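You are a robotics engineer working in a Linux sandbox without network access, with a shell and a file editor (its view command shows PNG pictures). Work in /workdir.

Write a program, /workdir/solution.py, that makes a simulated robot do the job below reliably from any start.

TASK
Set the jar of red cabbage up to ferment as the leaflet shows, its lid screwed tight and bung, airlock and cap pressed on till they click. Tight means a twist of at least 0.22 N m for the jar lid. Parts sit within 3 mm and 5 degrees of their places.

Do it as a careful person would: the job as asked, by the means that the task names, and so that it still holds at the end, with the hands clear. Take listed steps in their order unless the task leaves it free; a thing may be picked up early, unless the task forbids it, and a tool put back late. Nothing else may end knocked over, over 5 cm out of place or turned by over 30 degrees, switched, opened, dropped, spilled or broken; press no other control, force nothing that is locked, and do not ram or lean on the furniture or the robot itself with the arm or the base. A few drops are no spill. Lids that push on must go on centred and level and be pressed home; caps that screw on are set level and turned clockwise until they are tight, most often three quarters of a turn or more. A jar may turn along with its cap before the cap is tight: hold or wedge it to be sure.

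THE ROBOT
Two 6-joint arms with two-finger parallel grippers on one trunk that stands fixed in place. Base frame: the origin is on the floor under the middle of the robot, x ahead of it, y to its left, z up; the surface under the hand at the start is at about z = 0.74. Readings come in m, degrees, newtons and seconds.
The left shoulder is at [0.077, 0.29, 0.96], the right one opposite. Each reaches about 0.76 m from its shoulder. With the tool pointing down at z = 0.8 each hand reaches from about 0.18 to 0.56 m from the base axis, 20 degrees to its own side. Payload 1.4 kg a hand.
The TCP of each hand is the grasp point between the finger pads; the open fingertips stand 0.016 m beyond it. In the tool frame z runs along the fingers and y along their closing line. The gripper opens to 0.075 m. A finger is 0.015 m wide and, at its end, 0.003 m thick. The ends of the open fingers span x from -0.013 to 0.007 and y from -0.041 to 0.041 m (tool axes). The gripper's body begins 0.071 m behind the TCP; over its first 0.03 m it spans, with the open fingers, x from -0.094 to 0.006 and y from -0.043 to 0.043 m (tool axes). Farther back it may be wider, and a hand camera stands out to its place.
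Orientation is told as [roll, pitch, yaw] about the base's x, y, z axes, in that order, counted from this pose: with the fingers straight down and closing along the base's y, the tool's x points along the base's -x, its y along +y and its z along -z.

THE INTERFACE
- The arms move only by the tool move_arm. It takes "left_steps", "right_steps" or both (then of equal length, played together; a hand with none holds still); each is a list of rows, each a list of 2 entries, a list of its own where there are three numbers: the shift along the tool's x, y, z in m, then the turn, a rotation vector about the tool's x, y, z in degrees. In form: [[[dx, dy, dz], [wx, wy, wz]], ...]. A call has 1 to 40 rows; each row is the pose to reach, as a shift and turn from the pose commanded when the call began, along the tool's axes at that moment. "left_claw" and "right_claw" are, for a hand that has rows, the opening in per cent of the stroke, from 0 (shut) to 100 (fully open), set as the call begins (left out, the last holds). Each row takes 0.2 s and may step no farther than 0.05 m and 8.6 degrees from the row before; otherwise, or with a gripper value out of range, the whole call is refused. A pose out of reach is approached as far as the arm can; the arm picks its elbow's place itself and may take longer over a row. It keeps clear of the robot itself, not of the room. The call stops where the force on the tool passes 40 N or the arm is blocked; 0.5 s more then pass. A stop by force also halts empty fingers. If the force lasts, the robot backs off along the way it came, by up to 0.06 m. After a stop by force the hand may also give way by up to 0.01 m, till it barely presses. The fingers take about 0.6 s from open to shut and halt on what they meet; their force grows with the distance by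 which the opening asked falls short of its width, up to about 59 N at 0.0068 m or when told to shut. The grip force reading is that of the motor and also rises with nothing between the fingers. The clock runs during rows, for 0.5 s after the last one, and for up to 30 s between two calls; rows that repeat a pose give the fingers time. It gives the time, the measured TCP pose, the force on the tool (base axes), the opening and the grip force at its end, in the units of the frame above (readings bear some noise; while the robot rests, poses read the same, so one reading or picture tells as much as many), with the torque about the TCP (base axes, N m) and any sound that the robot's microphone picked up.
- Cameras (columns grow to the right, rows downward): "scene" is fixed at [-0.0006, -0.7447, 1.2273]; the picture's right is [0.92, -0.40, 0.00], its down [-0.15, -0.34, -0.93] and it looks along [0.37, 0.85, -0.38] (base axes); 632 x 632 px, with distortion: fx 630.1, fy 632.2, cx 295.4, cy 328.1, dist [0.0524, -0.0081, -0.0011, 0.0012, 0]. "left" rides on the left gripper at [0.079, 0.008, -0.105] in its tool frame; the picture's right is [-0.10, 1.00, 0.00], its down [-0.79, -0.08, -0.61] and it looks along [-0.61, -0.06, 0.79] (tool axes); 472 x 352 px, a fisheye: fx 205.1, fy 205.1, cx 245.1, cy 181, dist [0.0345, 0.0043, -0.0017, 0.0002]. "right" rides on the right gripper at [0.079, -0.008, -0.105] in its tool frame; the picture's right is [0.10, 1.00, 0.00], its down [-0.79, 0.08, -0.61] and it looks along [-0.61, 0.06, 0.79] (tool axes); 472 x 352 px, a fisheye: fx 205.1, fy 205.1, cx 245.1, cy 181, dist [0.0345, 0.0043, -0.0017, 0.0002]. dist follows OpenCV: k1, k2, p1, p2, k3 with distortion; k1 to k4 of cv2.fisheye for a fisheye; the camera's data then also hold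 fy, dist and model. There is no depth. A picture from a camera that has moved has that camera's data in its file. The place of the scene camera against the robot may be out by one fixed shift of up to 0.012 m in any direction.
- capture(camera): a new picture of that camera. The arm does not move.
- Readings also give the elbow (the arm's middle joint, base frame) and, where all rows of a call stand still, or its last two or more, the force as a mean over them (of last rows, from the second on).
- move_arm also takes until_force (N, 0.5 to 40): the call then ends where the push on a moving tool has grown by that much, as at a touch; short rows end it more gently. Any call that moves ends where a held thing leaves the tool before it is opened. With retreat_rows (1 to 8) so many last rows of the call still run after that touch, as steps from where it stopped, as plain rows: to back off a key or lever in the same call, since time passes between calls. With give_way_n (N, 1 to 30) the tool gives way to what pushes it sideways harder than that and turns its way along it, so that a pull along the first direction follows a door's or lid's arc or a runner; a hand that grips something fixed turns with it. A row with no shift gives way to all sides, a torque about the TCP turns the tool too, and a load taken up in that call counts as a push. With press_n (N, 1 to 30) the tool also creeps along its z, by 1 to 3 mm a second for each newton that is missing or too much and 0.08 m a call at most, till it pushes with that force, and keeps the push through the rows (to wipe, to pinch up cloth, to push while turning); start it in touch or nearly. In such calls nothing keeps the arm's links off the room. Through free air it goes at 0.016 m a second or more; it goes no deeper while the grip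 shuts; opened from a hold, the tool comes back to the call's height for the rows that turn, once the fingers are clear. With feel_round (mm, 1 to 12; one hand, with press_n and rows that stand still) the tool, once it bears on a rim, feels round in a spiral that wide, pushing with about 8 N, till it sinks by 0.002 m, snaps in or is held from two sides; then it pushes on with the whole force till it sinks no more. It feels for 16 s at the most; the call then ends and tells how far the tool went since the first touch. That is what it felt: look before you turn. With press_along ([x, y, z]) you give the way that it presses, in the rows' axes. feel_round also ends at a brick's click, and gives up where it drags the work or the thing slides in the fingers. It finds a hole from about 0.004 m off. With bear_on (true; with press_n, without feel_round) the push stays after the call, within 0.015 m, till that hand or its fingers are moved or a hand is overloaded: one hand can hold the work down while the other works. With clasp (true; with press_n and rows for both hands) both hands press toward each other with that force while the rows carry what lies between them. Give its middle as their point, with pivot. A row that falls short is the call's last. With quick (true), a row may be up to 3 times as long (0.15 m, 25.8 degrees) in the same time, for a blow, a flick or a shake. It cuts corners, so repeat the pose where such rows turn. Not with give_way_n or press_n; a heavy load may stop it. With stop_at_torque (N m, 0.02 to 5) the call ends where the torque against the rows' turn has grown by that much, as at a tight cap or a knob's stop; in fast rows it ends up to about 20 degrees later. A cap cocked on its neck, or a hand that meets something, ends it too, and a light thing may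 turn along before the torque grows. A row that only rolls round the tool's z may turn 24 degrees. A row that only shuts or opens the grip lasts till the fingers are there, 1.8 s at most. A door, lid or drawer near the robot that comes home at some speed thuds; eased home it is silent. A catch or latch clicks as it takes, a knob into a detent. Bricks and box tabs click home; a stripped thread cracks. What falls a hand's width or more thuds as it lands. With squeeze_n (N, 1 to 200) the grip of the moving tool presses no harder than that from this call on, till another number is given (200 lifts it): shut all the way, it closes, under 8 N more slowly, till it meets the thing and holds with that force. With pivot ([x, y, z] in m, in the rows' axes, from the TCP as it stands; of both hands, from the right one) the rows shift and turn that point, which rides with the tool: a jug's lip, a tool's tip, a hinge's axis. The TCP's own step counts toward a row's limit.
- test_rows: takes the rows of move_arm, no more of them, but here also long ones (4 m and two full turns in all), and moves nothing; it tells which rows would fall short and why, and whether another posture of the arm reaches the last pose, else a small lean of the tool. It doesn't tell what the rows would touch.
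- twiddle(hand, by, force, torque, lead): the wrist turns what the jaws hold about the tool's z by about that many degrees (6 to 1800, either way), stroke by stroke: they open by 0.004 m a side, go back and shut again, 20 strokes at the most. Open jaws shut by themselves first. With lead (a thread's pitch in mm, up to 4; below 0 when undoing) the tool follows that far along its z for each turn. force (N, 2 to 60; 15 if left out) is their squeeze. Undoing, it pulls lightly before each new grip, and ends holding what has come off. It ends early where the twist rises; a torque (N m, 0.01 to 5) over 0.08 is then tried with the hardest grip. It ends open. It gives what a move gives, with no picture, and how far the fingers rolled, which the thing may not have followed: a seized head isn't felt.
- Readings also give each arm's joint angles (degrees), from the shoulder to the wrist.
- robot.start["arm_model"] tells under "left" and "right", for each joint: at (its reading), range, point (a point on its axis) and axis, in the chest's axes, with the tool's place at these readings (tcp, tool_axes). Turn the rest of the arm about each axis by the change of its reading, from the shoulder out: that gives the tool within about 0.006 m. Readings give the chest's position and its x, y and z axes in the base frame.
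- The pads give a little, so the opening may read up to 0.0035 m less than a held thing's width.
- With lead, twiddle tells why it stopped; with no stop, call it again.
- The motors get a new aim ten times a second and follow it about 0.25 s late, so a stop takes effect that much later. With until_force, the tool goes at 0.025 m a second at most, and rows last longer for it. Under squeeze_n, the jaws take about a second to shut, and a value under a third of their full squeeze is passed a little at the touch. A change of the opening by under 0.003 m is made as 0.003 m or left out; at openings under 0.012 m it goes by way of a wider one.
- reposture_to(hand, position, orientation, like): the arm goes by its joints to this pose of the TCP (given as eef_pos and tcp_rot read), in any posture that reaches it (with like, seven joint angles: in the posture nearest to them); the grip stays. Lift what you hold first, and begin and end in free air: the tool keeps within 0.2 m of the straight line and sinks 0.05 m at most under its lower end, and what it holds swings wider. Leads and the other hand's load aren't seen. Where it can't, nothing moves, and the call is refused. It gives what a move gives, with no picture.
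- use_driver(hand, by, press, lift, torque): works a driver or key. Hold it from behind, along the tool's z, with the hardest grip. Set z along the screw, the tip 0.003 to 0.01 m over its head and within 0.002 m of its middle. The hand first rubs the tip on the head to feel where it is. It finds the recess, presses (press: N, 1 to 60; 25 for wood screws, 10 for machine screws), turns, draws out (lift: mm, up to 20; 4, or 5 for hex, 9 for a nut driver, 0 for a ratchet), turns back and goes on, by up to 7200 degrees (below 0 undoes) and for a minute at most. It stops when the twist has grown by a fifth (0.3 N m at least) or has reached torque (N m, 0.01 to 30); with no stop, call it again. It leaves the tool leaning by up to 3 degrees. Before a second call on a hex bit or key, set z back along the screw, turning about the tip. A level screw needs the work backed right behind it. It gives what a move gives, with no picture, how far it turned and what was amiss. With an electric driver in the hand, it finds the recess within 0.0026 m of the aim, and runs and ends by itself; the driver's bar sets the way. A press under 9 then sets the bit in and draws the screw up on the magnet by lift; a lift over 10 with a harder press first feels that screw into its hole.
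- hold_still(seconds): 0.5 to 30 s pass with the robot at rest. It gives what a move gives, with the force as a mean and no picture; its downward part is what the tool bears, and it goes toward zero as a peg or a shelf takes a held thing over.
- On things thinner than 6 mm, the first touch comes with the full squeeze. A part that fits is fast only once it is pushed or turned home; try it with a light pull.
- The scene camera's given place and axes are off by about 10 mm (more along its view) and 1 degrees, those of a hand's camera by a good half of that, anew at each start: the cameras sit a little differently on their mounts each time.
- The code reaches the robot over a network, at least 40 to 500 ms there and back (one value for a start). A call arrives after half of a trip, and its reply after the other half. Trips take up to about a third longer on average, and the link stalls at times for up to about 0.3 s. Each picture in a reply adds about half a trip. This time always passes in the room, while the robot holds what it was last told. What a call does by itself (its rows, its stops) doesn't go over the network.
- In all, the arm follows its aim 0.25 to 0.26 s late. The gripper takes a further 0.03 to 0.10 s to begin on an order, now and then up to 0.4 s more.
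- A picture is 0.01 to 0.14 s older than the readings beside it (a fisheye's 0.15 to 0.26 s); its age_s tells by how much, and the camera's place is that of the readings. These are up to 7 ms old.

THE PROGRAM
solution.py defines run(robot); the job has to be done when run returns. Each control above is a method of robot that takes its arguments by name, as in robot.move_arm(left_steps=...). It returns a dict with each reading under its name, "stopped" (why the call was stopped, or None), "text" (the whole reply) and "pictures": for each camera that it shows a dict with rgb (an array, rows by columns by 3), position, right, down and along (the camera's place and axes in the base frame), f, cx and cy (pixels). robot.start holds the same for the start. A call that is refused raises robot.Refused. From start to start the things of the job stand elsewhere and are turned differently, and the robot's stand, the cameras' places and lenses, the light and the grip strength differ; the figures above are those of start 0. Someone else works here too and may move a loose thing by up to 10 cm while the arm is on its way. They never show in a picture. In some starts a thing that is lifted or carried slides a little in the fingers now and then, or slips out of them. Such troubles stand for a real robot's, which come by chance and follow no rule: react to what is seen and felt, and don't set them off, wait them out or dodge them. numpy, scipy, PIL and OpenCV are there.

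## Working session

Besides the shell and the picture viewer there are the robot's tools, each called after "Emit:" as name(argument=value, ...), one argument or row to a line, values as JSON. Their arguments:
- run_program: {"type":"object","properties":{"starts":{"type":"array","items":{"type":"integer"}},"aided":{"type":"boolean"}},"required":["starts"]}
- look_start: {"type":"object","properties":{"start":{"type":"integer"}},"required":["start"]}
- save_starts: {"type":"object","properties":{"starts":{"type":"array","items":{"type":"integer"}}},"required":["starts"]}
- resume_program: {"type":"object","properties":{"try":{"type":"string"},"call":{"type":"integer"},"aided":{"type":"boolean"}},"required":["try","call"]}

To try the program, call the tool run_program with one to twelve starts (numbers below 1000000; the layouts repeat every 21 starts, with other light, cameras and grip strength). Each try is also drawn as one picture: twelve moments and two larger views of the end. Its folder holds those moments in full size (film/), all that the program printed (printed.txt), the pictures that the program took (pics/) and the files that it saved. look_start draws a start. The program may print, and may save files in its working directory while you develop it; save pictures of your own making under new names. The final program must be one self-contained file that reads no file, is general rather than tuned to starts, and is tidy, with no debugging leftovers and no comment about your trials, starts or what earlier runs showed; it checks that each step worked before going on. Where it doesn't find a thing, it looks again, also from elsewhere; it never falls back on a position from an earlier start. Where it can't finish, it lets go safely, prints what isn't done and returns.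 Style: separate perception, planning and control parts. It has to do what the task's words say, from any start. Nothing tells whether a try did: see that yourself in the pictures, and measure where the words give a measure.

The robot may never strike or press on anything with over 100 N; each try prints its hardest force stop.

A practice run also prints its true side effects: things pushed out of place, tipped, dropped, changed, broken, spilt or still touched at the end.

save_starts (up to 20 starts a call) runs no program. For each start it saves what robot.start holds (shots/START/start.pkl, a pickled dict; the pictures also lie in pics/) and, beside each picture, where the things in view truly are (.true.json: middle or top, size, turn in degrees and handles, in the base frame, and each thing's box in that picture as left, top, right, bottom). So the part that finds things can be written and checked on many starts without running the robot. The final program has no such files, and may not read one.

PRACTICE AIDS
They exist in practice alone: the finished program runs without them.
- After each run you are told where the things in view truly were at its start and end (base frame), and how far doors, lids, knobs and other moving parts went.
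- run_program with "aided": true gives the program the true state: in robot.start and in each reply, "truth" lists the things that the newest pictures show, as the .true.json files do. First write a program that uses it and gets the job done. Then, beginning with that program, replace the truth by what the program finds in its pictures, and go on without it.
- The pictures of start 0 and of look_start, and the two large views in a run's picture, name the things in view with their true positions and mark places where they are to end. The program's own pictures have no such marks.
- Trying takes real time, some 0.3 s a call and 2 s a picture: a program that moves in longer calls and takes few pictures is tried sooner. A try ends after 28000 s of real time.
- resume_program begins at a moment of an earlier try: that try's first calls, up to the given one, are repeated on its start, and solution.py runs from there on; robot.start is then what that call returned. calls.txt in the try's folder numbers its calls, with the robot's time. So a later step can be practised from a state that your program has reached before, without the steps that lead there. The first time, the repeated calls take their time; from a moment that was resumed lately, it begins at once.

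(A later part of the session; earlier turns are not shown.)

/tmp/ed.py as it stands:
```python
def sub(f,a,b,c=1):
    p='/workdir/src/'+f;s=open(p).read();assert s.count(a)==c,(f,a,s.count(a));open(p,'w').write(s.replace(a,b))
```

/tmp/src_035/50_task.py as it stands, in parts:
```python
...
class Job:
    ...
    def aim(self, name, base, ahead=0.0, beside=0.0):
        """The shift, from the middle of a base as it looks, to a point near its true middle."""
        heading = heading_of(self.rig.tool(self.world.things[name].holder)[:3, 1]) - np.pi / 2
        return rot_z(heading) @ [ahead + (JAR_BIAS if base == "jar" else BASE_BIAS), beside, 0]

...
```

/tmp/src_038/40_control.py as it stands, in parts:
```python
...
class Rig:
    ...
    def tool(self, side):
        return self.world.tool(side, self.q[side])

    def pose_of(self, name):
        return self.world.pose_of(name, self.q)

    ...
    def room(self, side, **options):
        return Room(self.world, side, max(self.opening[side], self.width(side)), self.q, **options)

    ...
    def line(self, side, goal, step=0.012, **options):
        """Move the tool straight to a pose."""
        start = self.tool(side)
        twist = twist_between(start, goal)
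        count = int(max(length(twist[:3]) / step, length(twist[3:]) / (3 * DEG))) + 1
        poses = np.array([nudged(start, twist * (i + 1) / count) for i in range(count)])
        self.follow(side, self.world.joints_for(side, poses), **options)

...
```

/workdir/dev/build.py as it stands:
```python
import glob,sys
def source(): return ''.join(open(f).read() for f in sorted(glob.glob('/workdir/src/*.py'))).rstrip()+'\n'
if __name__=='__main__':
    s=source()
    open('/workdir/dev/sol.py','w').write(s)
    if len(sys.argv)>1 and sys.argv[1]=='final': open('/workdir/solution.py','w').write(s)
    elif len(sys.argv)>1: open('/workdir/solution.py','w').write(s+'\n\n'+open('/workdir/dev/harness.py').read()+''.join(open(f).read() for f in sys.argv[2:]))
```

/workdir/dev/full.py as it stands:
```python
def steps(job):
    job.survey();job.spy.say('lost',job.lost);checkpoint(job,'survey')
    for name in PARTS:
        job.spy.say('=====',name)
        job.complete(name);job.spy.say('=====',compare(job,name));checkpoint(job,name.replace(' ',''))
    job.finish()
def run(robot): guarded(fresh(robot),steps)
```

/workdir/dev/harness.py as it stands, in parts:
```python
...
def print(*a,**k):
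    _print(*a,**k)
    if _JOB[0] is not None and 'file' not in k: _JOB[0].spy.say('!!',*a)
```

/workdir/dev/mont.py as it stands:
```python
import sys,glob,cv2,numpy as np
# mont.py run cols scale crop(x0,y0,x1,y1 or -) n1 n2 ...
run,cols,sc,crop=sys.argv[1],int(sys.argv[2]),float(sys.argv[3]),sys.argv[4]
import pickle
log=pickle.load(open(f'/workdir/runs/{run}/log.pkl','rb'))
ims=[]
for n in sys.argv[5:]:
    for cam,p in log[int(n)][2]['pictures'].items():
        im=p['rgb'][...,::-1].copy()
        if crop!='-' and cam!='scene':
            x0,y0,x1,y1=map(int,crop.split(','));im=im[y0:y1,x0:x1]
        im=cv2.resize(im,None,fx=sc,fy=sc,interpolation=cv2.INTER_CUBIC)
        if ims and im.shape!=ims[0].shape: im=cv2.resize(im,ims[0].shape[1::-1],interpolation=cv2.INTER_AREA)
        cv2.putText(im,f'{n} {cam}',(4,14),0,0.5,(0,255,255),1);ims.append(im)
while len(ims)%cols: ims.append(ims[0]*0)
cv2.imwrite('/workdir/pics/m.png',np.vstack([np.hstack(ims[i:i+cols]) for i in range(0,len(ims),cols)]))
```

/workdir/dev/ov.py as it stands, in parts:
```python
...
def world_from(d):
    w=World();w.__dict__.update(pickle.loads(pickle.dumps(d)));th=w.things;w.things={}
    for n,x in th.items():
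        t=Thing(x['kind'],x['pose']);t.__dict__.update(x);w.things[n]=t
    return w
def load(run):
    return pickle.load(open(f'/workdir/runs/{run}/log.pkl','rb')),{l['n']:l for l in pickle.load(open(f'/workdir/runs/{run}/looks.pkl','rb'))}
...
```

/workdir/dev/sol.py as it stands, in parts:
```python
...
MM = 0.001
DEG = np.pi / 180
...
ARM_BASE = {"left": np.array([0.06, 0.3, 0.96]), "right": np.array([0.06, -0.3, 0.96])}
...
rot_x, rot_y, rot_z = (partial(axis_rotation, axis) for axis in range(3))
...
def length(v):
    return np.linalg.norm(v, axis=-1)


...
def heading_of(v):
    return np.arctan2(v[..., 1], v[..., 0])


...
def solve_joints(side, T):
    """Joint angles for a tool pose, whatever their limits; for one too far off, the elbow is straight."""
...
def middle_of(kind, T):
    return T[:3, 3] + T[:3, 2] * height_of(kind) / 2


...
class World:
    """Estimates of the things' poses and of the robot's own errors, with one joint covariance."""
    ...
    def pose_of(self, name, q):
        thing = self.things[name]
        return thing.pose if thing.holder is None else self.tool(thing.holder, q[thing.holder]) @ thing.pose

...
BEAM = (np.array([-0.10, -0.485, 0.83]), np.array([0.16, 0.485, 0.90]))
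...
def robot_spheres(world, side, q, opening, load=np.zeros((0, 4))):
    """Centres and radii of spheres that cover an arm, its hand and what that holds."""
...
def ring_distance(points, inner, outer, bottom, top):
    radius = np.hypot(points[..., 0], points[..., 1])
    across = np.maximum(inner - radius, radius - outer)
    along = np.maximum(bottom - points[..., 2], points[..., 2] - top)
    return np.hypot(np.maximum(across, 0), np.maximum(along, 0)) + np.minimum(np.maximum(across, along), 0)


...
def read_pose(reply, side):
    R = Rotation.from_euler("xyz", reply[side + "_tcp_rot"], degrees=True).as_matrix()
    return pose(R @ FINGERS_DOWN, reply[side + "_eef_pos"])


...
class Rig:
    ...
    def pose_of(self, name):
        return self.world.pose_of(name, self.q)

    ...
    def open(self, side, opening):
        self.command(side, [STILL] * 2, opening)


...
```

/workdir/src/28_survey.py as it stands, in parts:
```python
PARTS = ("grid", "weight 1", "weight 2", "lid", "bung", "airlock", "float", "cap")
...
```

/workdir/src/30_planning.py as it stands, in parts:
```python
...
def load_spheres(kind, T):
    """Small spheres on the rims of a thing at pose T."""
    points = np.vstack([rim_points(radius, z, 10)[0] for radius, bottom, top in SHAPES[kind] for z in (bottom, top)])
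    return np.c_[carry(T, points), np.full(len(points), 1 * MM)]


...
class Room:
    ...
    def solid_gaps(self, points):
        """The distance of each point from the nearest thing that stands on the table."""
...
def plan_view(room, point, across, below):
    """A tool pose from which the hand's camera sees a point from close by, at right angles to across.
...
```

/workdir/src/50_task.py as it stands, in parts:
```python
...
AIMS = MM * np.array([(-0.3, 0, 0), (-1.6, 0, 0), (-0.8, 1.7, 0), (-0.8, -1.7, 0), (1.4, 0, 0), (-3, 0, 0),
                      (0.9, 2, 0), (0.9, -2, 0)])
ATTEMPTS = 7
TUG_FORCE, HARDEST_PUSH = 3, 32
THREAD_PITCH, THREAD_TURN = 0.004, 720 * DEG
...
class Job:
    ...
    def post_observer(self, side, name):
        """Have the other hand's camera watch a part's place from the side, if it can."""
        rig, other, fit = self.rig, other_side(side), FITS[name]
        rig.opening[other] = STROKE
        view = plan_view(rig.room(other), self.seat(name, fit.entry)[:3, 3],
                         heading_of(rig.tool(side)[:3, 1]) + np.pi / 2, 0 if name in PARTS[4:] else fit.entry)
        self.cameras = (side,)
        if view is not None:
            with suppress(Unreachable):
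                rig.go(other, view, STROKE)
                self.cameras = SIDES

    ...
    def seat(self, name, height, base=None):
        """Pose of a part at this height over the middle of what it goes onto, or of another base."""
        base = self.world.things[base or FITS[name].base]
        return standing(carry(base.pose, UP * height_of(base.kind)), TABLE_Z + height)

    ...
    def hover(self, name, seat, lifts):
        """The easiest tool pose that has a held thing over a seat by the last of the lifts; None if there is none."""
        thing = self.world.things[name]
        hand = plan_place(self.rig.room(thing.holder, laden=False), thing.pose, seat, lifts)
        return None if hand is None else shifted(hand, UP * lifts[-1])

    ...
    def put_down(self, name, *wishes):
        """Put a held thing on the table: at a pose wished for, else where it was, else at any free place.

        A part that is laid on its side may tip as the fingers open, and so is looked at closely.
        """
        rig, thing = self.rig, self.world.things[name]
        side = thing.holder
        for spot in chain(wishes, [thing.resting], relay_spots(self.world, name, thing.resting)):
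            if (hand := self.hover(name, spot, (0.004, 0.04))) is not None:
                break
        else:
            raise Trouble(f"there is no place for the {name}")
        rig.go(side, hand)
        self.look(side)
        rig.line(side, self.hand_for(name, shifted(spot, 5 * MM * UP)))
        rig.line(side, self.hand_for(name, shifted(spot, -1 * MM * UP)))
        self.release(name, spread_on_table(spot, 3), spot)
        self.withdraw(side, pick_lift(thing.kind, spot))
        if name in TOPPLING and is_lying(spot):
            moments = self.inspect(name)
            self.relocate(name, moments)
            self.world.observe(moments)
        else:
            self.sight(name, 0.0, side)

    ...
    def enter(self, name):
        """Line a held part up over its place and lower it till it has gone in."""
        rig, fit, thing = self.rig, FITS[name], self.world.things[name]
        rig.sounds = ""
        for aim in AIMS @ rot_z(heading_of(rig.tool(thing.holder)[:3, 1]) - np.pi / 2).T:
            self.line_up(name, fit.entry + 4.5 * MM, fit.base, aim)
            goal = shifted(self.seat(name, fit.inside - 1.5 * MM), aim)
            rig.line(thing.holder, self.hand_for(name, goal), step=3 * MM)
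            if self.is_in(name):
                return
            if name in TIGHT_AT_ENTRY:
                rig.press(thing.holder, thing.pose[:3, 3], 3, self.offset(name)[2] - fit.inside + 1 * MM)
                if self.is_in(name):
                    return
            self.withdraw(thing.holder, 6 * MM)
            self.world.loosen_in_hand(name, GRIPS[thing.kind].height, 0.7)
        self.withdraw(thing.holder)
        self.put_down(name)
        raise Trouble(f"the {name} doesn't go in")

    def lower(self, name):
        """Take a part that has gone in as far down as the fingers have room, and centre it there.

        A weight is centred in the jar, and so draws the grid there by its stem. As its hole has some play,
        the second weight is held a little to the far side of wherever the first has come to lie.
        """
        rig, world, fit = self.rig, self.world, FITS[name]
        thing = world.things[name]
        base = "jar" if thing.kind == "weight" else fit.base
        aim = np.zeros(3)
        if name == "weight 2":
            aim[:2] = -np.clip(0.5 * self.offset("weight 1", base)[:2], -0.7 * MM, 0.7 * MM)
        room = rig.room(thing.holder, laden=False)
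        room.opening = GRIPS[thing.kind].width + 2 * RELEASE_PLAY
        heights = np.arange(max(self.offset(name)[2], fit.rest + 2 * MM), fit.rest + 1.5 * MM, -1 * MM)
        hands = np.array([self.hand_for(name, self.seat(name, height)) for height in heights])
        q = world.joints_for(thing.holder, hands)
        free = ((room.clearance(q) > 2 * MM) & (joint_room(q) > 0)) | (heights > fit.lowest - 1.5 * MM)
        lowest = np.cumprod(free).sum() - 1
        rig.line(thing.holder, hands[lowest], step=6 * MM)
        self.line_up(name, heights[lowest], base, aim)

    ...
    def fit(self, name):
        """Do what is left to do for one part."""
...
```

```bash
cd /workdir && python3 - <<'E'
import sys;sys.path.insert(0,'/workdir/dev')
from ov import *
log,looks=load('040_start86')
w=world_from(looks[230]['after'])
for x in log[230][2]['truth']: print(x['name'],x['centre'],x['tilt'])
print({n:(middle_of(t.kind,w.pose_of(n,looks[230]['q']))*1000).round() for n,t in w.things.items()})
for n in range(229,235):
    if log[n][0]!='capture': print(n,log[n][2]['left_eef_pos'],log[n][2]['left_tcp_rot'],log[n][2]['left_joint angles'],(solve_joints('left',read_pose(log[n][2],'left'))/DEG).round(),log[n][1]['left_steps'][-1],log[n][2]['text'][:0])
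for x in log[239][2]['truth']: print(x['name'],x['centre'],x['tilt'])
E
python3 dev/mont.py 040_start86 2 1.3 - 230 239
```

```text
pickling jar [0.576, 0.021, 0.815] 0
pressing grid [0.4, 0.292, 0.801] 0
pickle weight [0.421, -0.039, 0.748] 0
pickle weight [0.529, 0.333, 0.748] 0
airlock float [0.422, -0.165, 0.758] 0
jar lid [0.417, 0.539, 0.756] 0
rubber bung [0.316, -0.176, 0.755] 0
airlock [0.434, 0.259, 0.757] 90
airlock cap [0.382, -0.287, 0.748] 0
airlock stand [0.525, -0.13, 0.752] 0
{'jar': array([568.,   6., 745.]), 'stand': array([ 510., -128.,  752.]), 'grid': array([398., 284., 802.]), 'weight 1': array([410., -50., 748.]), 'weight 2': array([529., 321., 748.]), 'lid': array([423., 532., 757.]), 'bung': array([ 302., -185.,  755.]), 'float': array([ 408., -177.,  758.]), 'cap': array([ 365., -299.,  748.]), 'airlock': array([432., 249., 757.])}
229 [0.395, 0.293, 0.8277] [0.9, -46.7, -2.4] [1.3, 3.3, 0.0, 152.5, -22.6, 90.1, -0.7] [ -1.   3. 153. -23.   0.  -1.] [[0.09681086793890248, 0.1085506316320004, -0.09418295771547941], [-18.019768518519005, -0.12417802399097616, -17.197467693813067]] 
231 [0.4186, 0.2883, 0.8146] [-1.6, -52.8, -1.0] [1.2, 12.3, 0.0, 153.6, -38.8, 88.6, 0.1] [ -1.  12. 154. -39.  -1.   0.] [[0.022561399072690724, 0.000693720814862242, 0.023887920453768086], [-0.12672611865382644, 0.039214032766252536, 0.3092157835192931]] 
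232 [0.4051, 0.2976, 0.7957] [2.6, -49.3, -3.6] [0.9, 14.7, 0.0, 154.6, -38.6, 90.5, -1.8] [ -1.  15. 155. -39.   1.  -2.] [[0.03251728896465933, 0.005856756741180913, -0.001974181383971735], [-1.3093242745488465, 6.0047236878014925, 1.4487942483170912]] 
233 [0.3782, 0.2999, 0.7764] [3.1, -41.7, -4.0] [0.9, 15.0, 0.0, 154.8, -31.5, 91.1, -2.3] [ -1.  15. 155. -31.   1.  -2.] [[0.0, 0.0, 0.0], [0.0, 0.0, 0.0]] 
234 [0.3507, 0.3022, 0.8017] [4.1, -33.3, -4.6] [1.3, 3.8, 0.0, 151.3, -8.6, 92.3, -2.7] [ -1.   4. 151.  -9.   2.  -3.] [[9.538685412535663e-06, 0.0022325088868231924, -0.036833765740767355], [-0.20794439270305423, 7.7374278367815, 0.6602435230316424]] 
pickling jar [0.576, 0.021, 0.815] 0
pressing grid [0.423, 0.295, 0.763] 0
pickle weight [0.421, -0.039, 0.748] 0
pickle weight [0.529, 0.333, 0.748] 0
airlock float [0.422, -0.165, 0.758] 0
jar lid [0.417, 0.539, 0.756] 0
rubber bung [0.316, -0.176, 0.755] 0
airlock [0.569, 0.289, 0.757] 90
airlock cap [0.382, -0.287, 0.748] 0
leaflet [0.766, 0.004, 0.873] 0
```

View /workdir/pics/m.png

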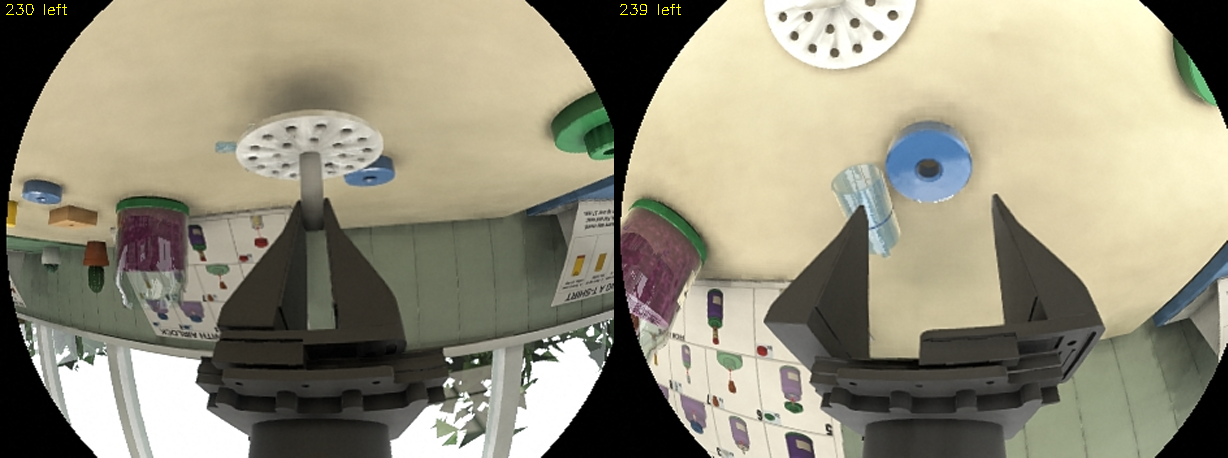

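```bash
cd /workdir && python3 - <<'E'
import sys,re;sys.path.insert(0,'/tmp')
from ed import sub
sub('50_task.py','''            if (hand := self.hover(name, spot, (0.004, 0.04))) is not None:
                break
''','''            gap = rig.room(side).solid_gaps(load_spheres(thing.kind, spot)[:, :3]).min()
            if gap > 2 * MM and (hand := self.hover(name, spot, (0.004, 0.04))) is not None:
                break
''')
sub('50_task.py','''ATTEMPTS = 7
''','''# The cameras make a held part seem a little farther ahead than it is.
SEEMING_LEAD = MM * np.array([0.4, 0, 0])
ATTEMPTS = 7
''')
sub('50_task.py','''        for aim in AIMS @ rot_z(heading_of(rig.tool(thing.holder)[:3, 1]) - np.pi / 2).T:''','''        for aim in AIMS @ rot_z(rig.heading(thing.holder)).T:''')
sub('50_task.py','''        aim = np.zeros(3)
        if name == "weight 2":
            aim[:2] = -np.clip(''','''        aim = rot_z(rig.heading(thing.holder)) @ SEEMING_LEAD
        if name == "weight 2":
            aim[:2] -= np.clip(''')
sub('50_task.py','''        view = plan_view(rig.room(other), self.seat(name, fit.entry)[:3, 3],
                         heading_of(rig.tool(side)[:3, 1]) + np.pi / 2, 0 if name in PARTS[4:] else fit.entry)
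''','''        below = 0 if name in PARTS[4:] else fit.entry
        view = plan_view(rig.room(other), self.seat(name, fit.entry)[:3, 3], rig.heading(side), below)
''')
sub('40_control.py','''    def pose_of(self, name):
''','''    def heading(self, side):
        """The level direction in which a hand points, at right angles to its closing line."""
        return heading_of(self.tool(side)[:3, 1]) - np.pi / 2

    def pose_of(self, name):
''')
E
python3 dev/build.py; python3 dev/unused.py; grep -n "across" src/30_planning.py | tail -3; timeout 560 python3 dev/t_sv.py 036_start10 036_start8 2>&1 | cut -c1-220
```

```text
unused ['_', 'run']
2276 lines
324:def plan_view(room, point, across, below):
325:    """A tool pose from which the hand's camera sees a point from close by, at right angles to across.
336:    cost = (room.strain(options) + 6 * distance + 2 * (dip - 20 * DEG) ** 2 + 2 * np.cos(heading - across) ** 2
6_start101 set() ['airlock'] gauge [0.7 1.4] -0.08 jar[0.2 0. ] stand[-6.6  1.2] grid[2.5 0.7] weight 1[0.2 0.3] weight 2[0.6 0.1] lid[0.9 1.4] bung[-1.7 -1.5] float[-1.6 -0.6] cap[-1.2 -0.4] airlock[-0.1 -0.7] ayaw 0
6_start104 set() ['airlock'] gauge [ 1.6 -0.6] 0.04 jar[ 0.9 -0.7] stand[-10.1  -6. ] grid[1.1 0.1] weight 1[-1.  1.] weight 2[-0.9  0.1] lid[-1.8  2. ] bung[-0.3 -0. ] float[ 1.4 -2. ] cap[ 0.6 -0.6] airlock[ 1.2 -1.5] 
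36_start84 set() ['airlock'] gauge [-5.5 -0.8] 0.13 jar[ 0.4 -0.3] stand[-4.5 -3.7] grid[-0.7  0.5] weight 1[-0.2  1.3] weight 2[0.7 1.1] lid[0.8 1.9] bung[-0.1 -2.8] float[-1.3  0.1] cap[ 0.2 -1.8] airlock[ 1.2 -1.7] ay
36_start85 set() ['airlock'] gauge [-0.5  2.1] 0.06 jar[0.9 0.7] stand[-5.  -1.5] grid[-0.6 -0.3] weight 1[0.6 1.3] weight 2[ 0.4 -0.1] lid[1.3 1.6] bung[-1.4 -1.2] float[-0.7 -0.7] cap[-0.6 -1.3] airlock[ 0.2 -1.9] ayaw
36_start86 set() ['airlock'] gauge [-5.3 -1.6] 0.21 jar[ 0.7 -0.3] stand[-8.9  3.6] grid[0.4 1.3] weight 1[-0.2 -0.6] weight 2[0.  1.4] lid[-0.1  1.7] bung[-0.2 -0.7] float[-0.7 -1.1] cap[ 0.1 -1.7] airlock[1.4 1.3] ayaw
36_start87 set() ['airlock'] gauge [ 2.8 -2.6] 0.32 jar[1.7 0.3] stand[-3.3  2.9] grid[-0.7  1.1] weight 1[0.4 1.6] weight 2[ 0.2 -0.1] lid[0.5 1.9] bung[ 0.4 -0.8] float[-1.7 -2.1] cap[-0.8 -1.8] airlock[ 1.3 -2.5] ayaw
36_start89 set() ['airlock'] gauge [-3.5 -0.5] -0.04 jar[ 1.1 -0.1] stand[-8.1  0.4] grid[-0.6  1.6] weight 1[-0.6  0.5] weight 2[0.3 1.1] lid[0.3 1.6] bung[ 0.2 -3.2] float[-0.4 -1.5] cap[-0.3 -0. ] airlock[ 1.4 -2.1] a
```

```bash
cd /workdir && cp -r src /tmp/src_041 && python3 dev/build.py dev dev/full.py
```

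```text
(no output)
```

Emit:
run_program(
  starts=[364,474,496,518,540,562,584,606,628,650,673,698],
  aided=true,
)

```text
start 364: the program ran to its end; ended at 880 s after 501 calls; force stops 0; side effects: none; picture: runs/041_start364/film.png
truly, at the start (base frame, m): pickling jar middle [0.569, 0.168, 0.815], turned 167.0 degrees; pressing grid middle [0.422, 0.224, 0.763], turned -47.0 degrees; pickle weight middle [0.518, 0.475, 0.748], turned 120.0 degrees; pickle weight middle [0.547, 0.368, 0.748], turned -157.0 degrees; airlock float middle [0.546, 0.009, 0.758], turned 175.0 degrees; jar lid middle [0.387, 0.069, 0.756], turned -12.0 degrees; rubber bung middle [0.336, -0.188, 0.755], turned 115.0 degrees; airlock middle [0.427, -0.212, 0.757], turned 23.0 degrees; airlock cap middle [0.416, -0.046, 0.748], turned 72.0 degrees; airlock stand middle [0.525, -0.18, 0.752], turned -90.0 degrees
truly, at the end (base frame, m): pickling jar middle [0.569, 0.168, 0.815], turned 167.0 degrees; pressing grid middle [0.568, 0.168, 0.863], turned -52.0 degrees; pickle weight middle [0.568, 0.168, 0.852], turned 89.0 degrees; airlock float middle [0.57, 0.168, 0.956], turned -170.0 degrees; jar lid middle [0.569, 0.168, 0.895], turned 3.0 degrees; rubber bung middle [0.569, 0.168, 0.912], turned 160.0 degrees; airlock middle [0.569, 0.168, 0.945], turned -137.0 degrees; airlock cap middle [0.569, 0.168, 0.98], turned 103.0 degrees

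start 474: the program ran to its end; ended at 891 s after 528 calls; force stops 0; side effects: none; picture: runs/041_start474/film.png
truly, at the start (base frame, m): pickling jar middle [0.512, 0.078, 0.815], turned 105.0 degrees; pressing grid middle [0.434, 0.31, 0.763], turned 11.0 degrees; pickle weight middle [0.453, 0.2, 0.748], turned -101.0 degrees; pickle weight middle [0.624, 0.454, 0.748], turned 35.0 degrees; airlock float middle [0.457, -0.214, 0.758], turned -101.0 degrees; jar lid middle [0.48, 0.49, 0.756], turned 174.0 degrees; rubber bung middle [0.369, 0.072, 0.755], turned 146.0 degrees; airlock middle [0.645, -0.011, 0.757], turned 97.0 degrees; airlock cap middle [0.447, -0.079, 0.748], turned 27.0 degrees
truly, at the end (base frame, m): pickling jar middle [0.511, 0.078, 0.815], turned 104.0 degrees; pressing grid middle [0.511, 0.078, 0.863], turned -14.0 degrees; pickle weight middle [0.512, 0.078, 0.852], turned -68.0 degrees; pickle weight middle [0.512, 0.077, 0.868], turned -11.0 degrees; airlock float middle [0.51, 0.079, 0.956], turned -76.0 degrees; jar lid middle [0.511, 0.078, 0.895], turned 118.0 degrees; rubber bung middle [0.511, 0.078, 0.912], turned 141.0 degrees; airlock middle [0.511, 0.078, 0.945], turned -141.0 degrees; airlock cap middle [0.511, 0.078, 0.98], turned 42.0 degrees
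Fitting the airlock: the airlock isn't where it was.

start 496: the program ran to its end; ended at 913 s after 565 calls; force stops 0; side effects: none; picture: runs/041_start496/film.png
truly, at the start (base frame, m): pickling jar middle [0.38, 0.05, 0.815], turned 150.0 degrees; pressing grid middle [0.521, 0.168, 0.763], turned -156.0 degrees; pickle weight middle [0.785, 0.253, 0.748], turned 175.0 degrees; pickle weight middle [0.568, -0.007, 0.748], turned -146.0 degrees; airlock float middle [0.221, -0.223, 0.758], turned 164.0 degrees; jar lid middle [0.69, 0.066, 0.756], turned 172.0 degrees; rubber bung middle [0.342, -0.384, 0.755], turned -138.0 degrees; airlock middle [0.509, -0.184, 0.757], turned 152.0 degrees; airlock cap middle [0.472, -0.064, 0.748], turned 143.0 degrees; airlock stand middle [0.385, -0.216, 0.752], turned -135.0 degrees
truly, at the end (base frame, m): pickling jar middle [0.38, 0.051, 0.815], turned 149.0 degrees; pressing grid middle [0.38, 0.052, 0.863], turned -172.0 degrees; pickle weight middle [0.38, 0.052, 0.868], turned 134.0 degrees; pickle weight middle [0.38, 0.052, 0.852], turned -140.0 degrees; airlock float middle [0.379, 0.051, 0.956], turned -140.0 degrees; jar lid middle [0.38, 0.051, 0.895], turned 153.0 degrees; rubber bung middle [0.38, 0.051, 0.912], turned -55.0 degrees; airlock middle [0.38, 0.051, 0.945], turned 76.0 degrees; airlock cap middle [0.38, 0.051, 0.98], turned 157.0 degrees; cactus middle [0.355, -0.679, 0.82], turned 179.0 degrees; airlock stand middle [0.385, -0.216, 0.752], turned -135.0 degrees
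Fitting the weight 1: the weight 1 isn't where it was.
Fitting the float: the float isn't where it was.

start 518: the program ran to its end; ended at 865 s after 510 calls; force stops 0; side effects: none; picture: runs/041_start518/film.png
truly, at the start (base frame, m): pickling jar middle [0.607, 0.202, 0.815], turned 5.0 degrees; pressing grid middle [0.463, 0.098, 0.763], turned 3.0 degrees; pickle weight middle [0.595, -0.014, 0.748], turned 95.0 degrees; pickle weight middle [0.615, 0.368, 0.748], turned -180.0 degrees; airlock float middle [0.515, 0.023, 0.758], turned 31.0 degrees; jar lid middle [0.429, 0.412, 0.756], turned 150.0 degrees; rubber bung middle [0.472, 0.233, 0.755], turned 108.0 degrees; airlock middle [0.376, -0.026, 0.757], turned 67.0 degrees; airlock cap middle [0.376, -0.178, 0.748], turned -6.0 degrees; airlock stand middle [0.575, -0.13, 0.752], turned -90.0 degrees
truly, at the end (base frame, m): pickling jar middle [0.606, 0.203, 0.815], turned -5.0 degrees; pressing grid middle [0.607, 0.202, 0.863], turned 12.0 degrees; pickle weight middle [0.606, 0.202, 0.852], turned 92.0 degrees; pickle weight middle [0.607, 0.201, 0.868], turned 140.0 degrees; airlock float middle [0.606, 0.202, 0.956], turned 51.0 degrees; jar lid middle [0.606, 0.203, 0.895], turned 110.0 degrees; rubber bung middle [0.606, 0.203, 0.912], turned 107.0 degrees; airlock middle [0.606, 0.203, 0.945], turned -139.0 degrees; airlock cap middle [0.606, 0.203, 0.98], turned 44.0 degrees

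start 540: the program ran to its end; ended at 763 s after 471 calls; force stops 0; side effects: none; picture: runs/041_start540/film.png
truly, at the start (base frame, m): pickling jar middle [0.515, 0.226, 0.815], turned 26.0 degrees; pressing grid middle [0.287, 0.354, 0.763], turned 179.0 degrees; pickle weight middle [0.381, 0.312, 0.748], turned 147.0 degrees; pickle weight middle [0.569, 0.409, 0.748], turned 168.0 degrees; airlock float middle [0.48, 0.066, 0.758], turned 93.0 degrees; jar lid middle [0.412, 0.48, 0.756], turned 64.0 degrees; rubber bung middle [0.613, 0.034, 0.755], turned -33.0 degrees; airlock middle [0.369, 0.066, 0.757], turned -171.0 degrees; airlock cap middle [0.254, -0.028, 0.748], turned 178.0 degrees; airlock stand middle [0.475, -0.03, 0.752], turned -90.0 degrees
truly, at the end (base frame, m): pickling jar middle [0.514, 0.226, 0.815], turned 23.0 degrees; pressing grid middle [0.514, 0.227, 0.863], turned 117.0 degrees; pickle weight middle [0.514, 0.227, 0.852], turned 153.0 degrees; pickle weight middle [0.515, 0.226, 0.868], turned 145.0 degrees; airlock float middle [0.514, 0.226, 0.956], turned 121.0 degrees; jar lid middle [0.514, 0.226, 0.895], turned 20.0 degrees; rubber bung middle [0.514, 0.226, 0.912], turned -14.0 degrees; airlock middle [0.514, 0.226, 0.945], turned -129.0 degrees; airlock cap middle [0.514, 0.226, 0.98], turned -122.0 degrees

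start 562: the program ran to its end; ended at 1002 s after 555 calls; force stops 0; side effects: none; picture: runs/041_start562/film.png
truly, at the start (base frame, m): pickling jar middle [0.601, 0.1, 0.815], turned 16.0 degrees; pressing grid middle [0.379, 0.208, 0.763], turned 168.0 degrees; pickle weight middle [0.687, 0.511, 0.748], turned -106.0 degrees; pickle weight middle [0.579, 0.341, 0.748], turned -52.0 degrees; airlock float middle [0.419, -0.006, 0.758], turned 147.0 degrees; jar lid middle [0.435, 0.438, 0.756], turned 13.0 degrees; rubber bung middle [0.5, 0.265, 0.755], turned -5.0 degrees; airlock middle [0.533, -0.273, 0.757], turned 105.0 degrees; airlock cap middle [0.351, 0.038, 0.748], turned -109.0 degrees; airlock stand middle [0.575, -0.08, 0.752], turned -90.0 degrees
truly, at the end (base frame, m): pickling jar middle [0.599, 0.099, 0.815], turned 11.0 degrees; pressing grid middle [0.599, 0.099, 0.863], turned 141.0 degrees; pickle weight middle [0.599, 0.099, 0.852], turned -152.0 degrees; pickle weight middle [0.598, 0.099, 0.868], turned -87.0 degrees; airlock float middle [0.599, 0.098, 0.956], turned 168.0 degrees; jar lid middle [0.599, 0.099, 0.895], turned -32.0 degrees; rubber bung middle [0.599, 0.099, 0.912], turned -26.0 degrees; airlock middle [0.599, 0.099, 0.945], turned -145.0 degrees; airlock cap middle [0.599, 0.099, 0.98], turned -88.0 degrees
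Fitting the grid: the grid isn't where it was.

start 584: the program ran to its end; ended at 920 s after 513 calls; force stops 0; side effects: none; picture: runs/041_start584/film.png
truly, at the start (base frame, m): pickling jar middle [0.46, 0.193, 0.815], turned 132.0 degrees; pressing grid middle [0.8, 0.25, 0.763], turned -63.0 degrees; pickle weight middle [0.658, 0.186, 0.748], turned 130.0 degrees; pickle weight middle [0.629, 0.1, 0.748], turned -152.0 degrees; airlock float middle [0.277, 0.0, 0.758], turned -53.0 degrees; jar lid middle [0.748, 0.42, 0.756], turned 84.0 degrees; rubber bung middle [0.268, -0.081, 0.755], turned 151.0 degrees; airlock middle [0.496, 0.033, 0.757], turned -153.0 degrees; airlock cap middle [0.34, 0.092, 0.748], turned -28.0 degrees; airlock stand middle [0.385, -0.145, 0.752], turned -135.0 degrees
truly, at the end (base frame, m): pickling jar middle [0.459, 0.197, 0.815], turned 118.0 degrees; pressing grid middle [0.458, 0.197, 0.863], turned -91.0 degrees; pickle weight middle [0.458, 0.198, 0.852], turned 141.0 degrees; pickle weight middle [0.457, 0.197, 0.868], turned 169.0 degrees; airlock float middle [0.459, 0.196, 0.956], turned -7.0 degrees; jar lid middle [0.459, 0.197, 0.895], turned 46.0 degrees; rubber bung middle [0.459, 0.197, 0.912], turned -163.0 degrees; airlock middle [0.459, 0.197, 0.945], turned -130.0 degrees; airlock cap middle [0.459, 0.197, 0.98], turned -4.0 degrees; cactus middle [0.355, -0.609, 0.82], turned 179.0 degrees
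Fitting the grid: the grid isn't where it was.

start 606: the program ran to its end; ended at 880 s after 459 calls; force stops 0; side effects: none; picture: runs/041_start606/film.png
truly, at the start (base frame, m): pickling jar middle [0.502, 0.114, 0.815], turned -101.0 degrees; pressing grid middle [0.582, 0.401, 0.763], turned 177.0 degrees; pickle weight middle [0.486, 0.344, 0.748], turned 108.0 degrees; pickle weight middle [0.314, 0.362, 0.748], turned 2.0 degrees; airlock float middle [0.425, -0.122, 0.758], turned 170.0 degrees; jar lid middle [0.382, 0.463, 0.756], turned -92.0 degrees; rubber bung middle [0.624, 0.033, 0.755], turned -44.0 degrees; airlock middle [0.48, -0.198, 0.757], turned 146.0 degrees; airlock cap middle [0.441, -0.027, 0.748], turned 42.0 degrees; airlock stand middle [0.525, -0.08, 0.752], turned -90.0 degrees
truly, at the end (base frame, m): pickling jar middle [0.501, 0.115, 0.815], turned -101.0 degrees; pressing grid middle [0.501, 0.115, 0.863], turned 150.0 degrees; pickle weight middle [0.5, 0.115, 0.852], turned 79.0 degrees; pickle weight middle [0.502, 0.114, 0.868], turned -38.0 degrees; airlock float middle [0.502, 0.114, 0.956], turned -160.0 degrees; jar lid middle [0.501, 0.115, 0.895], turned -143.0 degrees; rubber bung middle [0.501, 0.115, 0.912], turned -66.0 degrees; airlock middle [0.501, 0.115, 0.945], turned -140.0 degrees; airlock cap middle [0.501, 0.115, 0.98], turned 55.0 degrees

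start 628: the program ran to its end; ended at 680 s after 454 calls; force stops 0; side effects: none; picture: runs/041_start628/film.png
truly, at the start (base frame, m): pickling jar middle [0.508, 0.087, 0.815], turned -97.0 degrees; pressing grid middle [0.417, 0.279, 0.763], turned 68.0 degrees; pickle weight middle [0.541, 0.284, 0.748], turned 121.0 degrees; pickle weight middle [0.636, 0.434, 0.748], turned 112.0 degrees; airlock float middle [0.415, -0.219, 0.758], turned 127.0 degrees; jar lid middle [0.408, 0.499, 0.756], turned -10.0 degrees; rubber bung middle [0.349, 0.151, 0.755], turned 17.0 degrees; airlock middle [0.375, -0.139, 0.757], turned 113.0 degrees; airlock cap middle [0.48, -0.036, 0.748], turned -131.0 degrees; airlock stand middle [0.525, -0.13, 0.752], turned -90.0 degrees
truly, at the end (base frame, m): pickling jar middle [0.509, 0.091, 0.815], turned -112.0 degrees; pressing grid middle [0.509, 0.091, 0.863], turned 28.0 degrees; pickle weight middle [0.509, 0.09, 0.852], turned 81.0 degrees; pickle weight middle [0.51, 0.091, 0.868], turned 63.0 degrees; airlock float middle [0.51, 0.091, 0.956], turned 153.0 degrees; jar lid middle [0.509, 0.091, 0.895], turned -80.0 degrees; rubber bung middle [0.509, 0.091, 0.912], turned 21.0 degrees; airlock middle [0.509, 0.091, 0.945], turned -140.0 degrees; airlock cap middle [0.509, 0.091, 0.98], turned -142.0 degrees

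start 650: the program ran to its end; ended at 819 s after 459 calls; force stops 0; side effects: none; picture: runs/041_start650/film.png
truly, at the start (base frame, m): pickling jar middle [0.391, 0.002, 0.815], turned 71.0 degrees; pressing grid middle [0.493, 0.173, 0.763], turned 122.0 degrees; pickle weight middle [0.212, 0.096, 0.748], turned -161.0 degrees; pickle weight middle [0.196, 0.227, 0.748], turned -180.0 degrees; airlock float middle [0.604, -0.12, 0.758], turned 93.0 degrees; jar lid middle [0.147, 0.514, 0.756], turned -136.0 degrees; rubber bung middle [0.388, 0.193, 0.755], turned 102.0 degrees; airlock middle [0.497, -0.106, 0.757], turned -51.0 degrees; airlock cap middle [0.551, 0.099, 0.748], turned 0.0 degrees; leaflet middle [0.542, 0.405, 0.873], turned -56.0 degrees; airlock stand middle [0.56, -0.016, 0.752], turned -50.0 degrees
truly, at the end (base frame, m): pickling jar middle [0.39, 0.002, 0.815], turned 67.0 degrees; pressing grid middle [0.39, 0.002, 0.863], turned 88.0 degrees; pickle weight middle [0.389, 0.002, 0.852], turned -85.0 degrees; pickle weight middle [0.391, 0.003, 0.868], turned 87.0 degrees; airlock float middle [0.391, 0.003, 0.956], turned 120.0 degrees; jar lid middle [0.39, 0.002, 0.895], turned 41.0 degrees; rubber bung middle [0.39, 0.002, 0.912], turned 83.0 degrees; airlock middle [0.39, 0.002, 0.945], turned 23.0 degrees; airlock cap middle [0.39, 0.002, 0.98], turned -22.0 degrees; leaflet middle [0.542, 0.405, 0.873], turned -56.0 degrees
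Fitting the weight 1: the right arm didn't get where it should.
Fitting the weight 2: the right arm didn't get where it should.

start 673: the program ran to its end; ended at 966 s after 599 calls; force stops 0; side effects: none; picture: runs/041_start673/film.png
truly, at the start (base frame, m): pickling jar middle [0.519, 0.081, 0.815], turned 148.0 degrees; pressing grid middle [0.459, -0.084, 0.763], turned -57.0 degrees; pickle weight middle [0.677, -0.023, 0.748], turned 45.0 degrees; pickle weight middle [0.565, 0.232, 0.748], turned -61.0 degrees; airlock float middle [0.509, -0.193, 0.758], turned 45.0 degrees; jar lid middle [0.73, 0.321, 0.756], turned -73.0 degrees; rubber bung middle [0.274, -0.048, 0.755], turned 47.0 degrees; airlock middle [0.464, -0.254, 0.757], turned -158.0 degrees; airlock cap middle [0.285, -0.234, 0.748], turned -170.0 degrees; airlock stand middle [0.385, -0.216, 0.752], turned -135.0 degrees; leaflet middle [0.665, -0.274, 0.873], turned -136.0 degrees
truly, at the end (base frame, m): pickling jar middle [0.519, 0.081, 0.815], turned 148.0 degrees; pressing grid middle [0.519, 0.081, 0.863], turned -44.0 degrees; pickle weight middle [0.519, 0.08, 0.868], turned 64.0 degrees; pickle weight middle [0.519, 0.081, 0.852], turned -76.0 degrees; airlock float middle [0.519, 0.081, 0.956], turned 70.0 degrees; jar lid middle [0.519, 0.081, 0.895], turned -99.0 degrees; rubber bung middle [0.519, 0.081, 0.912], turned 82.0 degrees; airlock middle [0.519, 0.081, 0.945], turned 142.0 degrees; airlock cap middle [0.519, 0.081, 0.98], turned -125.0 degrees; cactus middle [0.354, -0.68, 0.82], turned 179.0 degrees; airlock stand middle [0.385, -0.216, 0.752], turned -135.0 degrees
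Fitting the grid: the grid isn't where it was.
Fitting the airlock: the right arm was stopped: stopped in row 7 (right hand): the held thing left the tool; the commanded pose is now the measured one.

start 698: the program ran to its end; ended at 756 s after 499 calls; force stops 0; side effects: none; picture: runs/041_start698/film.png
truly, at the start (base frame, m): pickling jar middle [0.554, 0.067, 0.815], turned -150.0 degrees; pressing grid middle [0.43, 0.221, 0.763], turned -107.0 degrees; pickle weight middle [0.578, 0.206, 0.748], turned -27.0 degrees; pickle weight middle [0.395, 0.098, 0.748], turned -40.0 degrees; airlock float middle [0.456, -0.154, 0.758], turned -88.0 degrees; jar lid middle [0.526, 0.43, 0.756], turned -150.0 degrees; rubber bung middle [0.481, -0.315, 0.755], turned 139.0 degrees; airlock middle [0.629, -0.088, 0.757], turned -40.0 degrees; airlock cap middle [0.422, -0.018, 0.748], turned -106.0 degrees; airlock stand middle [0.575, -0.13, 0.752], turned -90.0 degrees
truly, at the end (base frame, m): pickling jar middle [0.553, 0.066, 0.815], turned -150.0 degrees; pressing grid middle [0.553, 0.067, 0.863], turned -124.0 degrees; pickle weight middle [0.553, 0.067, 0.868], turned -42.0 degrees; pickle weight middle [0.553, 0.067, 0.852], turned -35.0 degrees; airlock float middle [0.553, 0.066, 0.956], turned -73.0 degrees; jar lid middle [0.553, 0.066, 0.895], turned 164.0 degrees; rubber bung middle [0.553, 0.066, 0.912], turned 177.0 degrees; airlock middle [0.553, 0.066, 0.945], turned -166.0 degrees; airlock cap middle [0.553, 0.066, 0.98], turned -91.0 degrees
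```

```bash
cd /workdir; grep -B7 -A5 "didn't get where" runs/041_start650/trace.txt | grep -v "seen" | cut -c1-190; python3 - <<'E'
import pickle
log=pickle.load(open('/workdir/runs/041_start364/log.pkl','rb'))
print([[x['centre'] for x in l[2]['truth'] if x['name']=='pickle weight'] for l in log if l[0]=='capture'][-12::4])
E
```

```text
===== weight 1
-- grasp weight 1 right
#69 t124 move l n24 d[ 384.7  258.5 -255.8]  -> p[ 224.8  496.4 1062. ] F[0.6 0.8 0.7] M[0.02, 0.01, 0.04] w17.0 g0  
#70 t128 move r n16 d[  4.2 194.4 204.3] {'right_claw': 93.33} -> p[212.2  97.  816.2] F[-0.6 -0.5  0.8] M[-0.01, -0.01, 0.0] w70.0 g0  
#71 capture right
#72 t129 move r n6 d[21.4  5.2 29.8]  -> p[211.   97.8 811. ] F[0.7 0.7 1.3] M[-0.05, 0.01, -0.03] w70.0 g0  
!! Fitting the weight 1: the right arm didn't get where it should.
-- recover
#73 t130 move l n3 d[-0.5  0.1 -0.6]  -> p[ 224.7  496.3 1062. ] F[0.4 0.1 0.3] M[0.0, -0.02, 0.03] w17.0 g0  
#74 t132 move r n3 d[-0.  0. -0.]  -> p[210.9  97.7 811. ] F[ 0.1 -0.1  0.6] M[-0.02, -0.04, -0.06] w70.0 g0  
#75 t134 move r n7 d[-39.   -0.4 -30.9]  -> p[209.9  97.1 859.8] F[ 0.1  0.  -0.7] M[0.02, -0.01, 0.01] w70.0 g0  
-- grasp weight 1 left
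--
===== weight 2
-- grasp weight 2 right
#106 t195 move l n25 d[ 192.   257.2 -426.3]  -> p[ 226.8  494.6 1059.8] F[-0.4 -0.3 -0.9] M[-0.01, -0.01, 0.0] w59.8 g0  
#107 t200 move r n23 d[-63.6 289.6 258.6] {'right_claw': 93.33} -> p[201.1 231.7 816.9] F[-1.8 -2.9  1. ] M[-0.02, -0.04, 0.01] w70.0 g0  
#108 capture right
#109 t201 move r n6 d[18.2  5.2 33.8]  -> p[199.2 231.5 813.6] F[0.4 1.  0.6] M[-0.02, 0.01, 0.02] w70.0 g0  
!! Fitting the weight 2: the right arm didn't get where it should.
-- recover
#110 t203 move l n3 d[-0.3 -1.2  0.5]  -> p[ 226.7  494.7 1059.8] F[ 0.2 -0.1 -0.3] M[0.02, 0.03, 0.01] w59.8 g0  
#111 t204 move r n3 d[0.3 0.6 0.2]  -> p[198.5 230.1 811.9] F[ 1.3  1.9 -0.1] M[0.02, -0.01, 0.01] w70.0 g0  
#112 t205 move r n7 d[-36.9  -1.1 -31.9]  -> p[198.5 230.1 811.9] F[1.  0.9 0. ] M[-0.01, -0.03, 0.03] w70.0 g0  
-- grasp weight 2 left
[[[0.568, 0.167, 0.852], [0.569, 0.168, 0.868]], [[0.568, 0.167, 0.852], [0.569, 0.168, 0.868]], [[0.568, 0.167, 0.852], [0.569, 0.168, 0.868]]]
```

```bash
cd /workdir && python3 - <<'E'
import sys;sys.path.insert(0,'/workdir/dev')
from ov import *
log,looks=load('041_start650')
print(log[72][2]['text'][:300]);print(log[112][2]['text'][:300])
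w=world_from(looks[71]['after'])
def beam(side,q,w):
    c,r=robot_spheres(w,side,q,.07);g=length(c-np.clip(c,*BEAM))-r;i=g.argmin()
    b=np.min([ring_distance(c-base,-1,0.06,-0.07,0.03)-r for base in ARM_BASE.values()],0);j=b.argmin()
    return 'beam %.0f #%d %s base %.0f #%d'%(g[i]*1000,i,(c[i]*1000).round(),b[j]*1000,j)
for n in (70,72,75,107,109,112):
    r=log[n][2];q=solve_joints('right',read_pose(r,'right'));print(n,r['right_joint angles'],r['right_tcp_rot'],beam('right',q,World()),'|',beam('right',q,w))
# least beam gaps reached without trouble in all logs
import glob
out=[]
for d in sorted(glob.glob('/workdir/runs/041*')+glob.glob('/workdir/runs/036*')):
    log=pickle.load(open(d+'/log.pkl','rb'));W=World();best=(1e9,)
    for n,(nm,kw,r) in enumerate(log):
        if nm!='move_arm': continue
        s='left' if 'left_steps' in kw else 'right';q=solve_joints(s,read_pose(r,s));c,rr=robot_spheres(W,s,q,.07);g=length(c-np.clip(c,*BEAM))-rr
        if g.min()<best[0]: best=(g.min(),n,s[0],int(g.argmin()),(c[g.argmin()]*1000).round())
    print(d[-8:],round(best[0]*1000),*best[1:],end=' | ')
E
```

```text
t: 129.1
left_eef_pos: [0.2247, 0.4964, 1.062]
left_tcp_rot: [0.0, -15.2, 49.8]
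left_force: [0.2, 0.9, -0.2]
left_ft_torque: [0.0, 0.01, -0.03]
left_grip_width: 0.017
left_grasp_force: 0.0
left_joint angles: [-50.0, -4.9, 0.0, 89.6, 80.1, 89.9, -0.2]
left_elbow: [0.0579, 0.298, 1.2231]
right_eef_pos
t: 204.9
left_eef_pos: [0.2267, 0.4947, 1.0598]
left_tcp_rot: [-0.2, -15.0, 49.8]
left_force: [0.6, -0.5, 0.2]
left_ft_torque: [0.02, -0.04, -0.03]
left_grip_width: 0.0598
left_grasp_force: 0.0
left_joint angles: [-49.6, -4.9, 0.0, 90.1, 79.8, 89.8, 0.2]
left_elbow: [0.0581, 0.298, 1.2231]
right_eef
70 [57.2, 27.7, 0.0, 120.9, -1.6, 47.9, -46.9] [-1.3, -51.5, 117.7] beam -2 #13 [170.  79. 884.] base 39 #54 | beam 10 #18 [184.  73. 907.] base 43 #54
72 [57.2, 28.6, 0.0, 121.3, -3.2, 47.6, -47.0] [-1.7, -51.9, 118.3] beam -6 #18 [168.  77. 905.] base 39 #54 | beam 8 #18 [183.  72. 902.] base 43 #54
75 [57.3, 21.2, 0.0, 118.3, 7.2, 47.5, -47.1] [-1.7, -51.9, 118.5] beam 4 #12 [172.  71. 911.] base 43 #54 | beam 16 #12 [187.  65. 908.] base 45 #54
107 [65.1, 64.3, 0.0, 49.4, 54.8, 41.5, -79.4] [-5.4, -49.2, 152.3] beam -7 #14 [164. 201. 899.] base 34 #54 | beam 10 #14 [181. 195. 901.] base 41 #54
109 [65.3, 64.5, 0.0, 49.8, 54.3, 41.6, -79.3] [-5.2, -49.2, 152.2] beam -9 #14 [162. 201. 896.] base 34 #54 | beam 8 #14 [179. 195. 898.] base 41 #54
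112 [65.3, 64.4, 0.0, 50.3, 54.1, 41.6, -79.3] [-4.8, -49.2, 151.9] beam -9 #18 [166. 190. 902.] base 34 #54 | beam 7 #14 [178. 194. 896.] base 41 #54
start101 14 375 l 50 [199. 120. 873.] | start104 6 122 l 37 [181. 130. 901.] | _start84 7 393 l 34 [183.  96. 859.] | _start85 9 282 l 50 [194.  69. 879.] | _start86 48 470 l 54 [127. 170. 998.] | _start87 -15 467 l 35 [ 161. -227.  845.] | _start89 60 355 r 54 [ 197. -254. 1004.] | _start90 56 394 r 54 [ 167. -204. 1006.] | _start94 59 494 r 54 [ 202. -269. 1000.] | _start96 51 330 l 50 [236. 122. 867.] | _start97 -7 594 l 37 [ 168. -210.  875.] | _start99 16 36 l 51 [201. 263. 866.] | start364 64 299 l 50 [249. -81. 866.] | start474 36 379 r 54 [ 204. -253.  975.] | start496 -14 490 l 35 [ 162. -230.  840.] | start518 58 393 r 54 [ 164. -202. 1008.] | start540 16 36 l 51 [201. 262. 867.] | start562 38 512 l 50 [222. 122. 818.] | start584 16 435 l 50 [201. 116. 851.] | start606 9 130 l 51 [194. 325. 876.] | start628 36 284 l 50 [221. 209. 880.] | start650 -9 111 r 18 [166. 190. 902.] | start673 7 340 l 50 [192.  68. 879.] | start698 60 325 r 54 [ 197. -254. 1003.] | 
```

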